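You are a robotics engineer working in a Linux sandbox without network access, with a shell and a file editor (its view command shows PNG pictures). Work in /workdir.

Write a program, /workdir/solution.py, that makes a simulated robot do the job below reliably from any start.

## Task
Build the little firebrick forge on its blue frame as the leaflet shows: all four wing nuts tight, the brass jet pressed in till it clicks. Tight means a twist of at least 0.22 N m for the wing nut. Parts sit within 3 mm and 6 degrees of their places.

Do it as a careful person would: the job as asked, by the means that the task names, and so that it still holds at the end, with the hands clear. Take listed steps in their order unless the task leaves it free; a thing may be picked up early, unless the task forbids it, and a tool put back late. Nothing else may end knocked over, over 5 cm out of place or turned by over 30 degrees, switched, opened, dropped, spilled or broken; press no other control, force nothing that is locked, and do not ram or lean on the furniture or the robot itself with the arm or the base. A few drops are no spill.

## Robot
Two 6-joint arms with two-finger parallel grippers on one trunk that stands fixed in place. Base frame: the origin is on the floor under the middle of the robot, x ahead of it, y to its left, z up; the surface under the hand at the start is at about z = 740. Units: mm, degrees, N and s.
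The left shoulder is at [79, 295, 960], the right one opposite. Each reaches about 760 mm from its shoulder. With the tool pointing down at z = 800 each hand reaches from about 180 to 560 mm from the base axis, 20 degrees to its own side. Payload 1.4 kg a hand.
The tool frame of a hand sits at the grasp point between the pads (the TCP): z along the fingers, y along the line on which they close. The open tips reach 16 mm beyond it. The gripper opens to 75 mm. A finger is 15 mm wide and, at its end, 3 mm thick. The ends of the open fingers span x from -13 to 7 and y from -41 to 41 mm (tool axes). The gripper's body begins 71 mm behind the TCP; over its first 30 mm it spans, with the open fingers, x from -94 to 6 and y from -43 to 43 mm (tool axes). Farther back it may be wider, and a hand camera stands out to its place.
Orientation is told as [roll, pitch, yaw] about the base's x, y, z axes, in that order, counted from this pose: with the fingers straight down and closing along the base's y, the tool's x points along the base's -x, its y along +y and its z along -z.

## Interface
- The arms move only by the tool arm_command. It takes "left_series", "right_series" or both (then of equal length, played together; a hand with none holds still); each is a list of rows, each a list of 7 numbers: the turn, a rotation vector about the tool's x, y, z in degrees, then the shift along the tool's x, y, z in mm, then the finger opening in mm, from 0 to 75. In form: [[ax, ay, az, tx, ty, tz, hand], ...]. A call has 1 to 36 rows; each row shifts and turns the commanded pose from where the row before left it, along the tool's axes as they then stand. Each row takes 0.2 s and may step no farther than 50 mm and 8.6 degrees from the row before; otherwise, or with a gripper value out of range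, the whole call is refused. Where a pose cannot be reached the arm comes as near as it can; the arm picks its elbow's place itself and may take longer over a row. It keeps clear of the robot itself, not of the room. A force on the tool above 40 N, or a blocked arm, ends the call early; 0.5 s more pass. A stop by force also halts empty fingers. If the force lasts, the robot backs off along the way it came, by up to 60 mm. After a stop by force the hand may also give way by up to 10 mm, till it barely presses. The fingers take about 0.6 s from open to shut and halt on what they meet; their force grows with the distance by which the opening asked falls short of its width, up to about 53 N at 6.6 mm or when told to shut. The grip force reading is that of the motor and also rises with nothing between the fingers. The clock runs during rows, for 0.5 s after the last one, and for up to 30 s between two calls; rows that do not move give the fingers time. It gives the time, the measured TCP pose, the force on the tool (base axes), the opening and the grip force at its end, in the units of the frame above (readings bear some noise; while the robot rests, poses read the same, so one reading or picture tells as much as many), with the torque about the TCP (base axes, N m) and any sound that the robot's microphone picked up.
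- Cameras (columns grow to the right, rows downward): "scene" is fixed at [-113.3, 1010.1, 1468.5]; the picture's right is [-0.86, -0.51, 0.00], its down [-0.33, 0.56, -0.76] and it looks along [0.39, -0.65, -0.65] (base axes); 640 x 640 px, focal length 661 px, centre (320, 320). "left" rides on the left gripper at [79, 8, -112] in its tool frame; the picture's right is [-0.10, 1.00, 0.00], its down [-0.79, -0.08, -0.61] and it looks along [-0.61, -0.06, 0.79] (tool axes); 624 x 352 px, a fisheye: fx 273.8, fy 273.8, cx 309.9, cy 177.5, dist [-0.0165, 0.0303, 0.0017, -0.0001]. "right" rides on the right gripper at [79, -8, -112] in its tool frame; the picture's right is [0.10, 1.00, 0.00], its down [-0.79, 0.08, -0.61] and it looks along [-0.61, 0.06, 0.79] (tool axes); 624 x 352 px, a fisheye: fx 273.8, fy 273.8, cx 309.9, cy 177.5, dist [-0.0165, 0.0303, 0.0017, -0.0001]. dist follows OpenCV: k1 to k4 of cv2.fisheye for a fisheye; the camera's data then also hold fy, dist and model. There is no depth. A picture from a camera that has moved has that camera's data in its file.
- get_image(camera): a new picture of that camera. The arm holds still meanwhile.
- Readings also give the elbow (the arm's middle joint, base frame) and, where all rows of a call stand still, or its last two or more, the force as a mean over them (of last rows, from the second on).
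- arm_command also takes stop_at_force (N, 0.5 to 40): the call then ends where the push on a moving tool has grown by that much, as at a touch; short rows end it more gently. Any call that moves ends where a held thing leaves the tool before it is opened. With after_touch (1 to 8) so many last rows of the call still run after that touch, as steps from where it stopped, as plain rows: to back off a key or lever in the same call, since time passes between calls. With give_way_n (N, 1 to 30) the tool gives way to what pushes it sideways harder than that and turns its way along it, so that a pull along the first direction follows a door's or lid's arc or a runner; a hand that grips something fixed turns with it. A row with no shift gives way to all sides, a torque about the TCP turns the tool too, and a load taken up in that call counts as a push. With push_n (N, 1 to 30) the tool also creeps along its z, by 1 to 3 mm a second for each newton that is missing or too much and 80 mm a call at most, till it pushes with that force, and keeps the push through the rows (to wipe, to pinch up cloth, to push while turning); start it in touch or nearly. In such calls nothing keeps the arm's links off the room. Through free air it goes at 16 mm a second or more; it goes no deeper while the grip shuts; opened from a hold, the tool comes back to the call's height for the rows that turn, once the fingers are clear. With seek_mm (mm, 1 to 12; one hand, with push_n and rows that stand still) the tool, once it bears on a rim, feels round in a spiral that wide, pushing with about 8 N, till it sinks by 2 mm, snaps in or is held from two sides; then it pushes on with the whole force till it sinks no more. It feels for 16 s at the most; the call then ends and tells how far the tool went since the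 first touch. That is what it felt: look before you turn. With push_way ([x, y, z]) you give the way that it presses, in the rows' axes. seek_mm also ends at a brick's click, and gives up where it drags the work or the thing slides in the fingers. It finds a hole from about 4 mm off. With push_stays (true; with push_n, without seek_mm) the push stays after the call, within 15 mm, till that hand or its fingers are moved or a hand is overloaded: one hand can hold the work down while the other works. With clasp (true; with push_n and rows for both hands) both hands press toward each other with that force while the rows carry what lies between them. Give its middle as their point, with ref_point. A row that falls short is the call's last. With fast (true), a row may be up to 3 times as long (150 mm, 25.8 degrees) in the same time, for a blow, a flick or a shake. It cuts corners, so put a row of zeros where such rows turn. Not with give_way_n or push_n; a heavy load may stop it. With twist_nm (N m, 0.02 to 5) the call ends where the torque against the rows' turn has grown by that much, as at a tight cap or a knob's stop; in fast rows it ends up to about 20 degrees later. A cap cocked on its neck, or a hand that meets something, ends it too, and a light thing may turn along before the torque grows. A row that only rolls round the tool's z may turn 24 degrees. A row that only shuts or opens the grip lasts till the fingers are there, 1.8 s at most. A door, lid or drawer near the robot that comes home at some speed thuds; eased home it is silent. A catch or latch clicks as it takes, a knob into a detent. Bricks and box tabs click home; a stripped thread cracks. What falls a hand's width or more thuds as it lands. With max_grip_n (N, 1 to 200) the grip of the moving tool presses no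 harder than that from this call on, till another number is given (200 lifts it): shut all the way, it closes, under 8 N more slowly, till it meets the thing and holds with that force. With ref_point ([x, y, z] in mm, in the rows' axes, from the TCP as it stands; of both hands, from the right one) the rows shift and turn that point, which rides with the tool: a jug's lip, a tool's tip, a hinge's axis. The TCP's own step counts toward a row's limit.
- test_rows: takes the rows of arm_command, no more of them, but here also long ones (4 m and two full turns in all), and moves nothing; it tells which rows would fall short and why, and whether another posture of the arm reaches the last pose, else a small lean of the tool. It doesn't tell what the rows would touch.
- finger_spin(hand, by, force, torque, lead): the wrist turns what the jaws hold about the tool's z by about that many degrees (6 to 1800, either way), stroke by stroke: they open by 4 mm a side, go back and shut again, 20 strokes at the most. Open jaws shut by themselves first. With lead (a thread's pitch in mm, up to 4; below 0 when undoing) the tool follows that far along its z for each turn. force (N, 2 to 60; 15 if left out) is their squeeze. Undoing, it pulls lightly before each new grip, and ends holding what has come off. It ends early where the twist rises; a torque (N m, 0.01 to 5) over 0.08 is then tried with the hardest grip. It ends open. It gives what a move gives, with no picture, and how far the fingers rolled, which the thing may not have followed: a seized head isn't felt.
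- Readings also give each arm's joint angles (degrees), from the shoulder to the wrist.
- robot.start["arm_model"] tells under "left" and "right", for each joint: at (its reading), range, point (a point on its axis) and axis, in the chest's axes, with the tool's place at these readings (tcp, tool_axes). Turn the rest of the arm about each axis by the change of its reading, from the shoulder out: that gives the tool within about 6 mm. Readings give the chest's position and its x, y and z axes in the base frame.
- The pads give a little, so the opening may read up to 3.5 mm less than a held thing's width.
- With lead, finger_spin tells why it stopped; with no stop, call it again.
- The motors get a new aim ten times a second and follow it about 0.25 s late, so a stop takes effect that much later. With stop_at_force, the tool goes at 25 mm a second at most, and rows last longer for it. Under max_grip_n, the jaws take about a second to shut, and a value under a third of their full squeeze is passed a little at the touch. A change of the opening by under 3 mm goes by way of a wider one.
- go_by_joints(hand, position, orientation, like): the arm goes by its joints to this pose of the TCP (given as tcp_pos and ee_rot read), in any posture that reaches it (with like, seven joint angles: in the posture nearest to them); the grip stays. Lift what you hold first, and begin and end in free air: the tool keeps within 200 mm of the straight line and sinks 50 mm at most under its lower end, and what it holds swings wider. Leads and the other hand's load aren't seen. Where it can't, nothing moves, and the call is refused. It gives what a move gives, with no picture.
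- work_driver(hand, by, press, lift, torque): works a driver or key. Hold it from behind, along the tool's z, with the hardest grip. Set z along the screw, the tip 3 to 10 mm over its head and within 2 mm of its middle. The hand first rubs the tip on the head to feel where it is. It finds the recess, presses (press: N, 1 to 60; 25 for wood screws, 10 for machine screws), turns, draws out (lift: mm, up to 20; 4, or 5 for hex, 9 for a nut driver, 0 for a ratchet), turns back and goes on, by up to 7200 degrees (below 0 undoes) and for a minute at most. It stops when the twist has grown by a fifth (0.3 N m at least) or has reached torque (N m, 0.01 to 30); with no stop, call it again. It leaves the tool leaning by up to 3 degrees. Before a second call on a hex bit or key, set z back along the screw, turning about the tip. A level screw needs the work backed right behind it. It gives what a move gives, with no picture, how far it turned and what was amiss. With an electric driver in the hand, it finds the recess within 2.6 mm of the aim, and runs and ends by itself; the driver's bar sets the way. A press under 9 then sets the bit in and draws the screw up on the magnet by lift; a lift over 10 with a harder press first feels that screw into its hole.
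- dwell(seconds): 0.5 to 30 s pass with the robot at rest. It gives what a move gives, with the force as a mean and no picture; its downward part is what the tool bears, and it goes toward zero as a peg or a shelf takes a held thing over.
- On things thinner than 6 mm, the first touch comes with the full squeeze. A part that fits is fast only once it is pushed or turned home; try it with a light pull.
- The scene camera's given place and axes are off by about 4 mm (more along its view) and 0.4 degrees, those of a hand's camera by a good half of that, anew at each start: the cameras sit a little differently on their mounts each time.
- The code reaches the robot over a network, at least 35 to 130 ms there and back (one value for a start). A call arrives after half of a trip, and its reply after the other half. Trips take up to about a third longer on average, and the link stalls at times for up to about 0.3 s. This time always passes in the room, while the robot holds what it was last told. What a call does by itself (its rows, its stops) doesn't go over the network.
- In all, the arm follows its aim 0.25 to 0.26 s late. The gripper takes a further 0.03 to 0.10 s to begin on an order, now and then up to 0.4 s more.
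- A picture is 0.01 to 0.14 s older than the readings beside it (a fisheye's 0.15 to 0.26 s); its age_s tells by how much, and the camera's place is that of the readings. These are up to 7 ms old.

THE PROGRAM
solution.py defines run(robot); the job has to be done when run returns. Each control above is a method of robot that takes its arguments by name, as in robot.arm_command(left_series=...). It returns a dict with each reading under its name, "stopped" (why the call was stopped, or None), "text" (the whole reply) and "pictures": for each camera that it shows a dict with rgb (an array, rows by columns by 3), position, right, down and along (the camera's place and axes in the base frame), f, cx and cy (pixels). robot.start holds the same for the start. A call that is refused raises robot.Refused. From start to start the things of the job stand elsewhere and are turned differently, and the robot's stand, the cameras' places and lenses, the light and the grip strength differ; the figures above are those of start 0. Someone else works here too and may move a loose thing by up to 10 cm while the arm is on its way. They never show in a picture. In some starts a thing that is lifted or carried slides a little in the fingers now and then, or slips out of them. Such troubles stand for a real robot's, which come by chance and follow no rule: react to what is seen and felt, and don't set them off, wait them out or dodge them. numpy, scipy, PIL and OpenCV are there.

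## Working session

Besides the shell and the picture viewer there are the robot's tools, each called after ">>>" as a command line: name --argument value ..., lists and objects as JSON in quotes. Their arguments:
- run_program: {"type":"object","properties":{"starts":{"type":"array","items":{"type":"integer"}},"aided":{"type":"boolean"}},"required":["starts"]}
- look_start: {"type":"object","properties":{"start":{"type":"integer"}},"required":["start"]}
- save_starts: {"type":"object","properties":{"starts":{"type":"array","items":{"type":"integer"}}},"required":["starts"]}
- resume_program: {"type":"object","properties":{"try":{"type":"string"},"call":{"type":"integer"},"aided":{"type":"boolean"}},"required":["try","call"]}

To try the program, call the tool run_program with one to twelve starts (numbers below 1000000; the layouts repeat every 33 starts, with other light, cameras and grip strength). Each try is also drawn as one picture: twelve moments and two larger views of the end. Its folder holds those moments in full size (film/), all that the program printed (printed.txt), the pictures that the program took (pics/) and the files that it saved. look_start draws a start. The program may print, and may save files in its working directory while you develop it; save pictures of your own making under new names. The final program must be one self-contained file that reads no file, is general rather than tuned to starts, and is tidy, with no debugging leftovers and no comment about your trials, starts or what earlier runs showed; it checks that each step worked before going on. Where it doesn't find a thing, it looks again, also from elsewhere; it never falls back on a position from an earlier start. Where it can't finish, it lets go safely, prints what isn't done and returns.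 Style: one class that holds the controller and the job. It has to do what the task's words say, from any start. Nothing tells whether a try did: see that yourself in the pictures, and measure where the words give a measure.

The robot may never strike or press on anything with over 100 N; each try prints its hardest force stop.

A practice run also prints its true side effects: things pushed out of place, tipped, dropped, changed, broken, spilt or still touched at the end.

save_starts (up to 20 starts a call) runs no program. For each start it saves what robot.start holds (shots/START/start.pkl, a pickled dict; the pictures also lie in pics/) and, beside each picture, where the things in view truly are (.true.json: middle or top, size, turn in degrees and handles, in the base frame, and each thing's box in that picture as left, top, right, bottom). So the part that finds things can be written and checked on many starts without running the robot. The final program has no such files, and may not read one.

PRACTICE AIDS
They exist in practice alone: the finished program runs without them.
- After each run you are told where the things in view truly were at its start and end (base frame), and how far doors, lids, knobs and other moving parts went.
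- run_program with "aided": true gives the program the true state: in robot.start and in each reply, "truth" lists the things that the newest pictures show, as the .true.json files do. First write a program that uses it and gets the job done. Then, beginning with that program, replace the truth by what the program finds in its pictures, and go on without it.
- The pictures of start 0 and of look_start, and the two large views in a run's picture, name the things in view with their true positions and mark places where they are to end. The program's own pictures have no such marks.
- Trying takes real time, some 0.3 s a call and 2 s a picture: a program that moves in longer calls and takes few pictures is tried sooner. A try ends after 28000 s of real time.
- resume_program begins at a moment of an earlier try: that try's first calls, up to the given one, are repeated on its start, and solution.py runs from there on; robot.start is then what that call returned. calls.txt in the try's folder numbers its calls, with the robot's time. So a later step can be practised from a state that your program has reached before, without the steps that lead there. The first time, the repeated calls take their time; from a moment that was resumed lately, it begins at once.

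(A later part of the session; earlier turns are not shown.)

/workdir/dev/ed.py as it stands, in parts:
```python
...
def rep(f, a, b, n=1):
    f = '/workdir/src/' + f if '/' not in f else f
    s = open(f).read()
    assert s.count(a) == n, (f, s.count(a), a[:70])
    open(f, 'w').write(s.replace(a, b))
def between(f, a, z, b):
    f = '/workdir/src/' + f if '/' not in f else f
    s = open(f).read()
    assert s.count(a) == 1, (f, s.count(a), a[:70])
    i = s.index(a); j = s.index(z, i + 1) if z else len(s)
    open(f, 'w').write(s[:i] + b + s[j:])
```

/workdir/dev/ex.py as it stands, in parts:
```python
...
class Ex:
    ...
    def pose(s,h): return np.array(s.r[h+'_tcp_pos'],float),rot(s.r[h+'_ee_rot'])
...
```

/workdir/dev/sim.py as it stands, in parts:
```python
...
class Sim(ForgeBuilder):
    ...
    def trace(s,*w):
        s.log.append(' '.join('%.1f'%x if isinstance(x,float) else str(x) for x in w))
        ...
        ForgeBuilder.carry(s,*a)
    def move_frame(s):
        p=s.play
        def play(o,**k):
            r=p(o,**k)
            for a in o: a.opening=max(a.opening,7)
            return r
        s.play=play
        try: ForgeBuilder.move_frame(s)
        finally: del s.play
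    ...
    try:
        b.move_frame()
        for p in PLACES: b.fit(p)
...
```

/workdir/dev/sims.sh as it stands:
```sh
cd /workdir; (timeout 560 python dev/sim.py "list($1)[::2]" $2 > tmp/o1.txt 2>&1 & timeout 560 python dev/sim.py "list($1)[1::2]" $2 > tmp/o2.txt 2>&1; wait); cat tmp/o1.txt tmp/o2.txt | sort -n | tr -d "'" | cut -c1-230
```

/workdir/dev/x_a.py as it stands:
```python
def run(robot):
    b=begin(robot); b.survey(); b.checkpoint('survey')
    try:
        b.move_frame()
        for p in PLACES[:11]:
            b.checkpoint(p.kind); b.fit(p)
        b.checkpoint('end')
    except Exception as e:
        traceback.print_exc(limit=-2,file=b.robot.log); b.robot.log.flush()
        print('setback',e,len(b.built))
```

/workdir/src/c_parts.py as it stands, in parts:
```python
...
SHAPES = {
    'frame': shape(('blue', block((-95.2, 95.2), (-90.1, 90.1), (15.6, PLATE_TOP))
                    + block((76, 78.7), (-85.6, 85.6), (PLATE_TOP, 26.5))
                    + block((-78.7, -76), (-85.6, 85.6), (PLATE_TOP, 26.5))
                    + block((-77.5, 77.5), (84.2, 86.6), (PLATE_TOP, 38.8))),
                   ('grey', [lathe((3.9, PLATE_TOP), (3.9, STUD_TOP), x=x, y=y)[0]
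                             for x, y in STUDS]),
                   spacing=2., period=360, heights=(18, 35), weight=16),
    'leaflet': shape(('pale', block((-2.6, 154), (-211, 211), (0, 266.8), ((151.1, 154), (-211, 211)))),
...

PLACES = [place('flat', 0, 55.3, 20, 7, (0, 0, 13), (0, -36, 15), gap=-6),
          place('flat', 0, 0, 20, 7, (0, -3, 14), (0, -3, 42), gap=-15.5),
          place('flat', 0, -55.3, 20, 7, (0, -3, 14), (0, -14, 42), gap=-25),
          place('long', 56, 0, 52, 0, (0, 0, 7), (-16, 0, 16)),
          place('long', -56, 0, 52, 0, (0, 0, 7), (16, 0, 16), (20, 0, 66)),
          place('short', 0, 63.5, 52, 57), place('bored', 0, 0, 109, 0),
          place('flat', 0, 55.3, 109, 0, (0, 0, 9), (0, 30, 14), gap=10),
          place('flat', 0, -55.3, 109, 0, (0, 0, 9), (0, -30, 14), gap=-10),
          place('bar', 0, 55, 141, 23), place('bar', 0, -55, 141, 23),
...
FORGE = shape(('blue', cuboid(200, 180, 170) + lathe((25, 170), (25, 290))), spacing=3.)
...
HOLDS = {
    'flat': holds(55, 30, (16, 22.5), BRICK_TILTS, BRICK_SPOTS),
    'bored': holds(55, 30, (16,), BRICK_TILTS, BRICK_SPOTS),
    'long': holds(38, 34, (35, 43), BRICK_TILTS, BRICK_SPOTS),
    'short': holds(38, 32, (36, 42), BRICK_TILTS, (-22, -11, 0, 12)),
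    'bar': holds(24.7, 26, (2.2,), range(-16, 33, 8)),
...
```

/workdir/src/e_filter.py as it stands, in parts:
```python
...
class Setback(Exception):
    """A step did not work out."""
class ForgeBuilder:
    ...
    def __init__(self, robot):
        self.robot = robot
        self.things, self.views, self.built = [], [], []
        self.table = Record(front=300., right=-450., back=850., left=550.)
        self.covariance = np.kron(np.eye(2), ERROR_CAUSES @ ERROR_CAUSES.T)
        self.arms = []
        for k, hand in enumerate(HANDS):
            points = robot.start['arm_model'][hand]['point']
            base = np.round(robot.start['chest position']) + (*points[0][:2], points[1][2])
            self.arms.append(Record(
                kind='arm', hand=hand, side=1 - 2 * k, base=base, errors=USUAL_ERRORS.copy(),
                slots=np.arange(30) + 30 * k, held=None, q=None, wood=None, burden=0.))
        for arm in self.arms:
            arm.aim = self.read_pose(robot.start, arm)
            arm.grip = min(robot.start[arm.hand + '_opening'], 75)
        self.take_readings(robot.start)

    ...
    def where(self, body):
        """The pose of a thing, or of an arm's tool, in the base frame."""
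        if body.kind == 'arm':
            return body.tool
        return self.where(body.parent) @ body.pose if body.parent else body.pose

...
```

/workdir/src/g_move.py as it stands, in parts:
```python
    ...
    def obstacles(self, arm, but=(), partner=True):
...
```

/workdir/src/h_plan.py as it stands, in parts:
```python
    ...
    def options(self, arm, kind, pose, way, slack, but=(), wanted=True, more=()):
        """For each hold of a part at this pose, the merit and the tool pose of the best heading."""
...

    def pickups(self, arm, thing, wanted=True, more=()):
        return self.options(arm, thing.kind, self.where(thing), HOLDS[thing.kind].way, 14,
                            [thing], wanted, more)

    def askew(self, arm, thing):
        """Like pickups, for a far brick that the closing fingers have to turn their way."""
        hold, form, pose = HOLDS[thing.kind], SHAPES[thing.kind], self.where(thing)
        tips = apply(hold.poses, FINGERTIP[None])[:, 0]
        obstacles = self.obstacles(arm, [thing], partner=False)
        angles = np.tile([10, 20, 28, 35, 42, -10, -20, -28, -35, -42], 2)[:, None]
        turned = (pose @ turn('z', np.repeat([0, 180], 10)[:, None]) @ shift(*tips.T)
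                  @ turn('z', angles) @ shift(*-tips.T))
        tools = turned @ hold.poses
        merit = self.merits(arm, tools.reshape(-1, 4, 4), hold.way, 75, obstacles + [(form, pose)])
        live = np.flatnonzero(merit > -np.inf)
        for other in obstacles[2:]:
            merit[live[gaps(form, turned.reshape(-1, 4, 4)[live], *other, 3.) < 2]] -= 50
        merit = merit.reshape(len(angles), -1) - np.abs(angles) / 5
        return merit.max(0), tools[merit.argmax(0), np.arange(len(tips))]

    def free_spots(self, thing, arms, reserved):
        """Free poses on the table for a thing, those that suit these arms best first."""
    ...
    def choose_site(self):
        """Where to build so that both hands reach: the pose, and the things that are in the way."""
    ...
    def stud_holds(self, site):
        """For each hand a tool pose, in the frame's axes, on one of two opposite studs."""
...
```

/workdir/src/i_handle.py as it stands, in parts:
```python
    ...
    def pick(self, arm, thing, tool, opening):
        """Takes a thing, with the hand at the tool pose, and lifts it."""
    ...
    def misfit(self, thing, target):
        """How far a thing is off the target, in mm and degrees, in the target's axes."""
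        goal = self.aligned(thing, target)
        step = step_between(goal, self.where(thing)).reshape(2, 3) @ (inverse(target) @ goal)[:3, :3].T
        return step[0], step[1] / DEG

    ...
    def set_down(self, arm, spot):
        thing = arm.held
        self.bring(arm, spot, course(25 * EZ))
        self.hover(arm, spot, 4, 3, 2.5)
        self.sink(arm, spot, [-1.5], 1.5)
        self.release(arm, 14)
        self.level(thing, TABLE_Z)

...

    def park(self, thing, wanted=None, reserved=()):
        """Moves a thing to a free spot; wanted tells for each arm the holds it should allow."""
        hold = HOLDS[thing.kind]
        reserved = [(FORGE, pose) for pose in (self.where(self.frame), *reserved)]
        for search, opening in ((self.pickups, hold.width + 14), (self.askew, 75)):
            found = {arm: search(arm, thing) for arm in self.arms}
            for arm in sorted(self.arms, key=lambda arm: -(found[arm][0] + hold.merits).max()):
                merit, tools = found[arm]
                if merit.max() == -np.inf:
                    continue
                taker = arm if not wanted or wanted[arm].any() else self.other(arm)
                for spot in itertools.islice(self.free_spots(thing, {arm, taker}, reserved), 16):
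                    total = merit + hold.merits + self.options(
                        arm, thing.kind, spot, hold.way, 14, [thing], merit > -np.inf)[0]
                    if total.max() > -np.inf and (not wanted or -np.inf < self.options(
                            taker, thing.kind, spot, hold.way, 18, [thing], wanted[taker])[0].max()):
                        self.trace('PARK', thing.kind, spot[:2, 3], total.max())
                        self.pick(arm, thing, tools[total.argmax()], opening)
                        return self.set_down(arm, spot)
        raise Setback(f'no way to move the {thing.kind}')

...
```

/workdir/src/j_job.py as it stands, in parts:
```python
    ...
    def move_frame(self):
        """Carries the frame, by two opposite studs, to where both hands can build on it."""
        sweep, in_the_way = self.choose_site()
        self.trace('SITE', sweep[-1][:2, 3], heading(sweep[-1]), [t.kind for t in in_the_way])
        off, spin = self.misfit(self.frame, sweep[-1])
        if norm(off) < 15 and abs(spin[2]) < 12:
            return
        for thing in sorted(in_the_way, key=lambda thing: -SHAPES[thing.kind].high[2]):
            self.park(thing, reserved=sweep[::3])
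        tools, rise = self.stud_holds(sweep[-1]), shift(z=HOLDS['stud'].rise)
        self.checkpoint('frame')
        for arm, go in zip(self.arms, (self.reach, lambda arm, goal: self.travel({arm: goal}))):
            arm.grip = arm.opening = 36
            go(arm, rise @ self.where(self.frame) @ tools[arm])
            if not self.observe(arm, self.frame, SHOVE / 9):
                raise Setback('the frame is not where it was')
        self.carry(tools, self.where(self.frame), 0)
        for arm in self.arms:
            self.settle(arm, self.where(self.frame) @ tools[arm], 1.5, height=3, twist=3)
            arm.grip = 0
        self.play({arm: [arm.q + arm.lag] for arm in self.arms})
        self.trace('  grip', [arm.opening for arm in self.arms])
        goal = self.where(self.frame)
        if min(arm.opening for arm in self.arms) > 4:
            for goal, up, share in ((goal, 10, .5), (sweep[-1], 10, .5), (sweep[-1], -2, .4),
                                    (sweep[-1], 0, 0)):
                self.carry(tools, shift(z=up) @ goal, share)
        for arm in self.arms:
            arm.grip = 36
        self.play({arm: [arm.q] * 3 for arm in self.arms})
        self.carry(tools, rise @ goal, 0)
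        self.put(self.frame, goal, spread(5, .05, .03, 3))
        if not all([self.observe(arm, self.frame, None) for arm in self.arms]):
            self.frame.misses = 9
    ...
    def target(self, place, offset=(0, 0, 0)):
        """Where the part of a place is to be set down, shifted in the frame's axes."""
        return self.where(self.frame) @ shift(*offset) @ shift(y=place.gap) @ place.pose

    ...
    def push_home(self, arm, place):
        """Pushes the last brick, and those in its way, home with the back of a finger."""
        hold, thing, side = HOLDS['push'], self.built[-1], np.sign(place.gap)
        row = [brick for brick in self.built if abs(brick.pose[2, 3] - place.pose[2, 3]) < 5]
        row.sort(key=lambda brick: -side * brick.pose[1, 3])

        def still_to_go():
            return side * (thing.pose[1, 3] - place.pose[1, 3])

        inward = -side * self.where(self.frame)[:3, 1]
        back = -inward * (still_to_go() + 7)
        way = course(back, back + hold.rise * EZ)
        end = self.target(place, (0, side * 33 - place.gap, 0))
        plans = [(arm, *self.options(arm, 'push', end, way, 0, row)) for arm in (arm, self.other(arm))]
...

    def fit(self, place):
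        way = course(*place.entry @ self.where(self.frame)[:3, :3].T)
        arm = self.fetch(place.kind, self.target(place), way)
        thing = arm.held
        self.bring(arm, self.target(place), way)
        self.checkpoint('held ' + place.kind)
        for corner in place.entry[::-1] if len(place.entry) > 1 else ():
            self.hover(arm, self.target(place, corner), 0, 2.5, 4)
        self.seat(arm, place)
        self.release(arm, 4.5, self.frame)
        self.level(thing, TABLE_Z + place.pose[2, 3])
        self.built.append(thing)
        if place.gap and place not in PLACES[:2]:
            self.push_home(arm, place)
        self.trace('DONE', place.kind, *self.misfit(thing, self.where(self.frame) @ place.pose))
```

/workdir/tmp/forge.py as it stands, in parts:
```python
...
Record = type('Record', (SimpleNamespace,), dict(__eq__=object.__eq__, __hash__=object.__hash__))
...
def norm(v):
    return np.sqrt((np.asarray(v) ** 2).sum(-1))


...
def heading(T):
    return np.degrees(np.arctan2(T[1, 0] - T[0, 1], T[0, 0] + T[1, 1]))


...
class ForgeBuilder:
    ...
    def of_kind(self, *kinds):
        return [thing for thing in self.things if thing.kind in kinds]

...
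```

```bash
cd /workdir
python - <<'E'
import sys; sys.path.insert(0,'dev')
from ed import *
between('h_plan.py','    def pickups(','    def askew(','''    def pickups(self, arm, thing, wanted=True, but=(), more=()):
        return self.options(arm, thing.kind, self.where(thing), HOLDS[thing.kind].way, 14,
                            [thing, *but], wanted, more)

''')
rep('h_plan.py','def askew(self, arm, thing):','def askew(self, arm, thing, but=()):')
rep('h_plan.py','self.obstacles(arm, [thing], partner=False)','self.obstacles(arm, [thing, *but], partner=False)')
between('i_handle.py','    def park(',None,'''    def park(self, thing, wanted=None, sweep=()):
        """Moves a thing to a free spot, if it can; wanted tells each arm's holds to be allowed."""
        hold = HOLDS[thing.kind]
        reserved = [(FORGE, pose) for pose in (self.where(self.frame), *sweep)]
        wanted = wanted or dict.fromkeys(self.arms, hold.merits > -2)
        for search, opening in ((self.pickups, hold.width + 14), (self.askew, 75)):
            found = {arm: search(arm, thing) for arm in self.arms}
            for arm in sorted(self.arms, key=lambda arm: -(found[arm][0] + hold.merits).max()):
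                merit, tools = found[arm]
                if merit.max() == -np.inf:
                    continue
                taker = arm if wanted[arm].any() else self.other(arm)
                for spot in itertools.islice(self.free_spots(thing, {arm, taker}, reserved), 24):
                    total = merit + hold.merits + self.options(
                        arm, thing.kind, spot, hold.way, 14, [thing], merit > -np.inf)[0]
                    if total.max() > -np.inf and -np.inf < self.options(
                            taker, thing.kind, spot, hold.way, 20, [thing], wanted[taker],
                            reserved[-1:])[0].max():
                        self.trace('PARK', thing.kind, spot[:2, 3], total.max())
                        self.pick(arm, thing, tools[total.argmax()], opening)
                        self.set_down(arm, spot)
                        return True
        return False

    def loose(self, *kinds):
        """The parts, of these kinds or of all, that are not built in."""
        return [thing for thing in self.of_kind(*kinds or HOLDS) if thing not in self.built]

    def plan_fetch(self, kind, target, way, but=()):
        """The best merit, arm, part and tool pose for a place, and the holds that suit the place."""
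        hold, plans, wanted = HOLDS[kind], [(-np.inf, None, None, None)], {}
        for arm in self.arms:
            there = self.options(arm, kind, target, way, 4, but)[0] + hold.merits
            wanted[arm] = there > -np.inf
            for thing in self.loose(kind):
                merit, tools = self.pickups(arm, thing, wanted[arm], but)
                merit += there + self.whim * self.dice.normal(size=len(merit))
                plans.append((merit.max(), arm, thing, tools[merit.argmax()]))
        return *max(plans, key=lambda plan: plan[0]), wanted

    def make_way(self, kind, target, way, wanted):
        """Moves a part that cannot be fetched as it lies, or else a thing that hinders that."""
        parts = sorted(self.loose(kind), key=lambda thing: self.where(thing)[0, 3])
        if np.any([*wanted.values()]) and any(self.park(part, wanted) for part in parts):
            return True
        spots = np.array([target, *map(self.where, parts)])[:, :2, 3]
        others = sorted(self.loose(), key=lambda thing: norm(
            self.where(thing)[:2, 3] - spots).min() - SHAPES[thing.kind].radius / 2)
        for hindrances in [[other] for other in others[:6]] + [others[:3], others[:5]]:
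            if (self.plan_fetch(kind, target, way, hindrances)[0] > -np.inf or any(
                    self.askew(arm, part, hindrances)[0].max() > self.askew(arm, part)[0].max() + 99
                    for arm in self.arms for part in parts)):
                if any(self.park(other, sweep=[self.where(other), self.where(self.frame)])
                       for other in hindrances):
                    return True
        return False

    def fetch(self, kind, target, way):
        """Gets a loose part of this kind into a hand that can put it at the target."""
        for _ in range(5):
            merit, arm, thing, tool, wanted = self.plan_fetch(kind, target, way)
            self.trace('FETCH', kind, merit, [int(wanted[arm].sum()) for arm in self.arms])
            if merit > -np.inf:
                self.pick(arm, thing, tool, HOLDS[kind].width + 14)
                return arm
            if not self.make_way(kind, target, way, wanted):
                break
        raise Setback(f'no way to bring a {kind} to its place')
''')
rep('e_filter.py','''        self.things, self.views, self.built = [], [], []
''','''        self.things, self.views, self.built = [], [], []
        self.dice, self.whim = np.random.default_rng(0), 0.
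''')
between('j_job.py','    def move_frame(','''        tools, rise = self.stud_holds''','''    def cramped(self, site):
        """The parts that would be hard to get at once the forge stands at this site."""
        return [thing for thing in self.loose()
                if norm(self.where(thing)[:2, 3] - site[:2, 3]) < 270
                and all(self.pickups(arm, thing, but=self.things, more=[(FORGE, site)])[0].max()
                        == -np.inf for arm in self.arms)]

    def prepare_site(self):
        """Clears a site that both hands reach, and takes the frame there."""
        sweep, in_the_way = self.choose_site()
        self.trace('SITE', sweep[-1][:2, 3], heading(sweep[-1]), [t.kind for t in in_the_way])
        off, spin = self.misfit(self.frame, sweep[-1])
        if norm(off) > 15 or abs(spin[2]) > 12:
            waiting = sorted({*in_the_way, *self.cramped(sweep[-1])},
                             key=lambda thing: (-SHAPES[thing.kind].high[2], thing.slots[0]))
            for _ in range(2):
                waiting = [thing for thing in waiting if not self.park(thing, sweep=sweep[::3])]
            if not set(waiting) & set(in_the_way):
                self.move_frame(sweep[-1])
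        for thing in self.cramped(self.where(self.frame)):
            self.park(thing)

    def move_frame(self, site):
        """Carries the frame to the site by two opposite studs."""
''')
rep('j_job.py','self.stud_holds(sweep[-1])','self.stud_holds(site)')
rep('j_job.py','''((goal, 10, .5), (sweep[-1], 10, .5), (sweep[-1], -2, .4),
                                    (sweep[-1], 0, 0)):''','''((goal, 14, .5), (site, 14, .5), (site, -2, .4), (site, 0, 0)):''')
rep('j_job.py','''    def fit(self, place):
''','''    def row(self, place):
        """The bricks that lie in the layer of a place, the farthest from it first."""
        return sorted((brick for brick in self.built if abs(brick.pose[2, 3] - place.pose[2, 3]) < 5),
                      key=lambda brick: -abs(brick.pose[1, 3] - place.pose[1, 3]))

    def fit(self, place):
        last_of_row = place.gap and place not in PLACES[:2]
        if place.gap and self.row(place):
            beside = self.row(place)[-1].pose[1, 3] + np.sign(place.gap) * 55 - place.pose[1, 3]
            place = Record(**{**vars(place), 'gap': place.gap + beside})
''')
rep('j_job.py','''        if place.gap and place not in PLACES[:2]:
            self.push''','''        if last_of_row:
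            self.push''')
rep('j_job.py','''        row = [brick for brick in self.built if abs(brick.pose[2, 3] - place.pose[2, 3]) < 5]
        row.sort(key=lambda brick: -side * brick.pose[1, 3])
''','''        row = sorted(self.row(place), key=lambda brick: -side * brick.pose[1, 3])
''')
rep('c_parts.py','(0, 0, 13), (0, -36, 15), gap=-6)','(0, -3, 13), (0, -41, 15), gap=-1)')
rep('c_parts.py','gap=-15.5','gap=-10.5'); rep('c_parts.py','gap=-25','gap=-10.5')
rep('c_parts.py','gap=10)','gap=10.5)'); rep('c_parts.py','gap=-10)','gap=-10.5)')
rep('c_parts.py','weight=16)','weight=19)')
rep('dev/sim.py','def move_frame(s):','def move_frame(s,site):')
rep('dev/sim.py','ForgeBuilder.move_frame(s)','ForgeBuilder.move_frame(s,site)')
rep('dev/sim.py','b.move_frame()','b.prepare_site()')
rep('dev/x_a.py','b.move_frame()','b.prepare_site()')
E
python dev/mk.py dev/x_a.py; sh dev/sims.sh '[0,3,4,7,9,10,12,15,16,19,24,27,30,31,32]'
```

```text
0 [420.  30.] -90 19 ok parks [long, nut, nut, nut, long, short] 22s
3 [370.  30.] -90 19 ok parks [long, bar, long] 18s
4 [410.   0.] 0 19 ok parks [bar, bar] 18s
7 [430.  30.] -90 19 ok parks [nut, nut, bar, long, nut, nut] 22s
9 [420.   0.] -90 19 ok parks [long, nut, bar] 23s
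10 [402.  30.] -90 19 ok parks [nozzle, jet, nut, nut, bar, bar] 20s
12 [420.  10.] -90 19 ok parks [long, bar, nut] 22s
15 [410.  30.] -90 19 ok parks [nut, bar, bar, long, nut] 25s
16 [380.  40.] -180 19 ok parks [long, short, nozzle, bar, long, nozzle, nut] 32s
19 [410.  50.] 90 19 ok parks [nut, bar, nut] 22s
24 [428.  10.] -90 19 ok parks [bar, bar, short] 23s
27 [476. 149.] -91 0 no free way @[prepare_site, park, pick, reach, travel] PICK long right [467.73 -50.12 792.33] tilt 10 [ 0.    0.   35.97] [ 3 parks [long] 1s
30 [420.  70.] -90 19 ok parks [nut, bar, short, nut] 26s
31 [400.  50.] -90 19 ok parks [long, short, nut, bored, nut] 29s
32 [410.  30.] -90 19 ok parks [flat, bar, bar, long, nut, nut] 29s
```

```bash
cd /workdir && ls src dev && wc -l src/*.py
```

```text
dev:
__pycache__
ed.py
ex.py
ex2.py
fake.py
harness.py
kin.py
lg.sh
lib.py
mk.py
ov.py
pfit.py
shapefit.py
sim.py
sims.sh
survey_rec.py
view.py
vis0.py
x_a.py
x_fine.py
x_fric.py
x_lim.py
x_ramp.py

src:
a_geom.py
b_shapes.py
c_parts.py
d_pictures.py
e_filter.py
f_find.py
g_move.py
h_plan.py
i_handle.py
j_job.py
  219 src/a_geom.py
  166 src/b_shapes.py
  144 src/c_parts.py
  204 src/d_pictures.py
  272 src/e_filter.py
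  200 src/f_find.py
  210 src/g_move.py
  108 src/h_plan.py
  193 src/i_handle.py
  152 src/j_job.py
 1868 total
```

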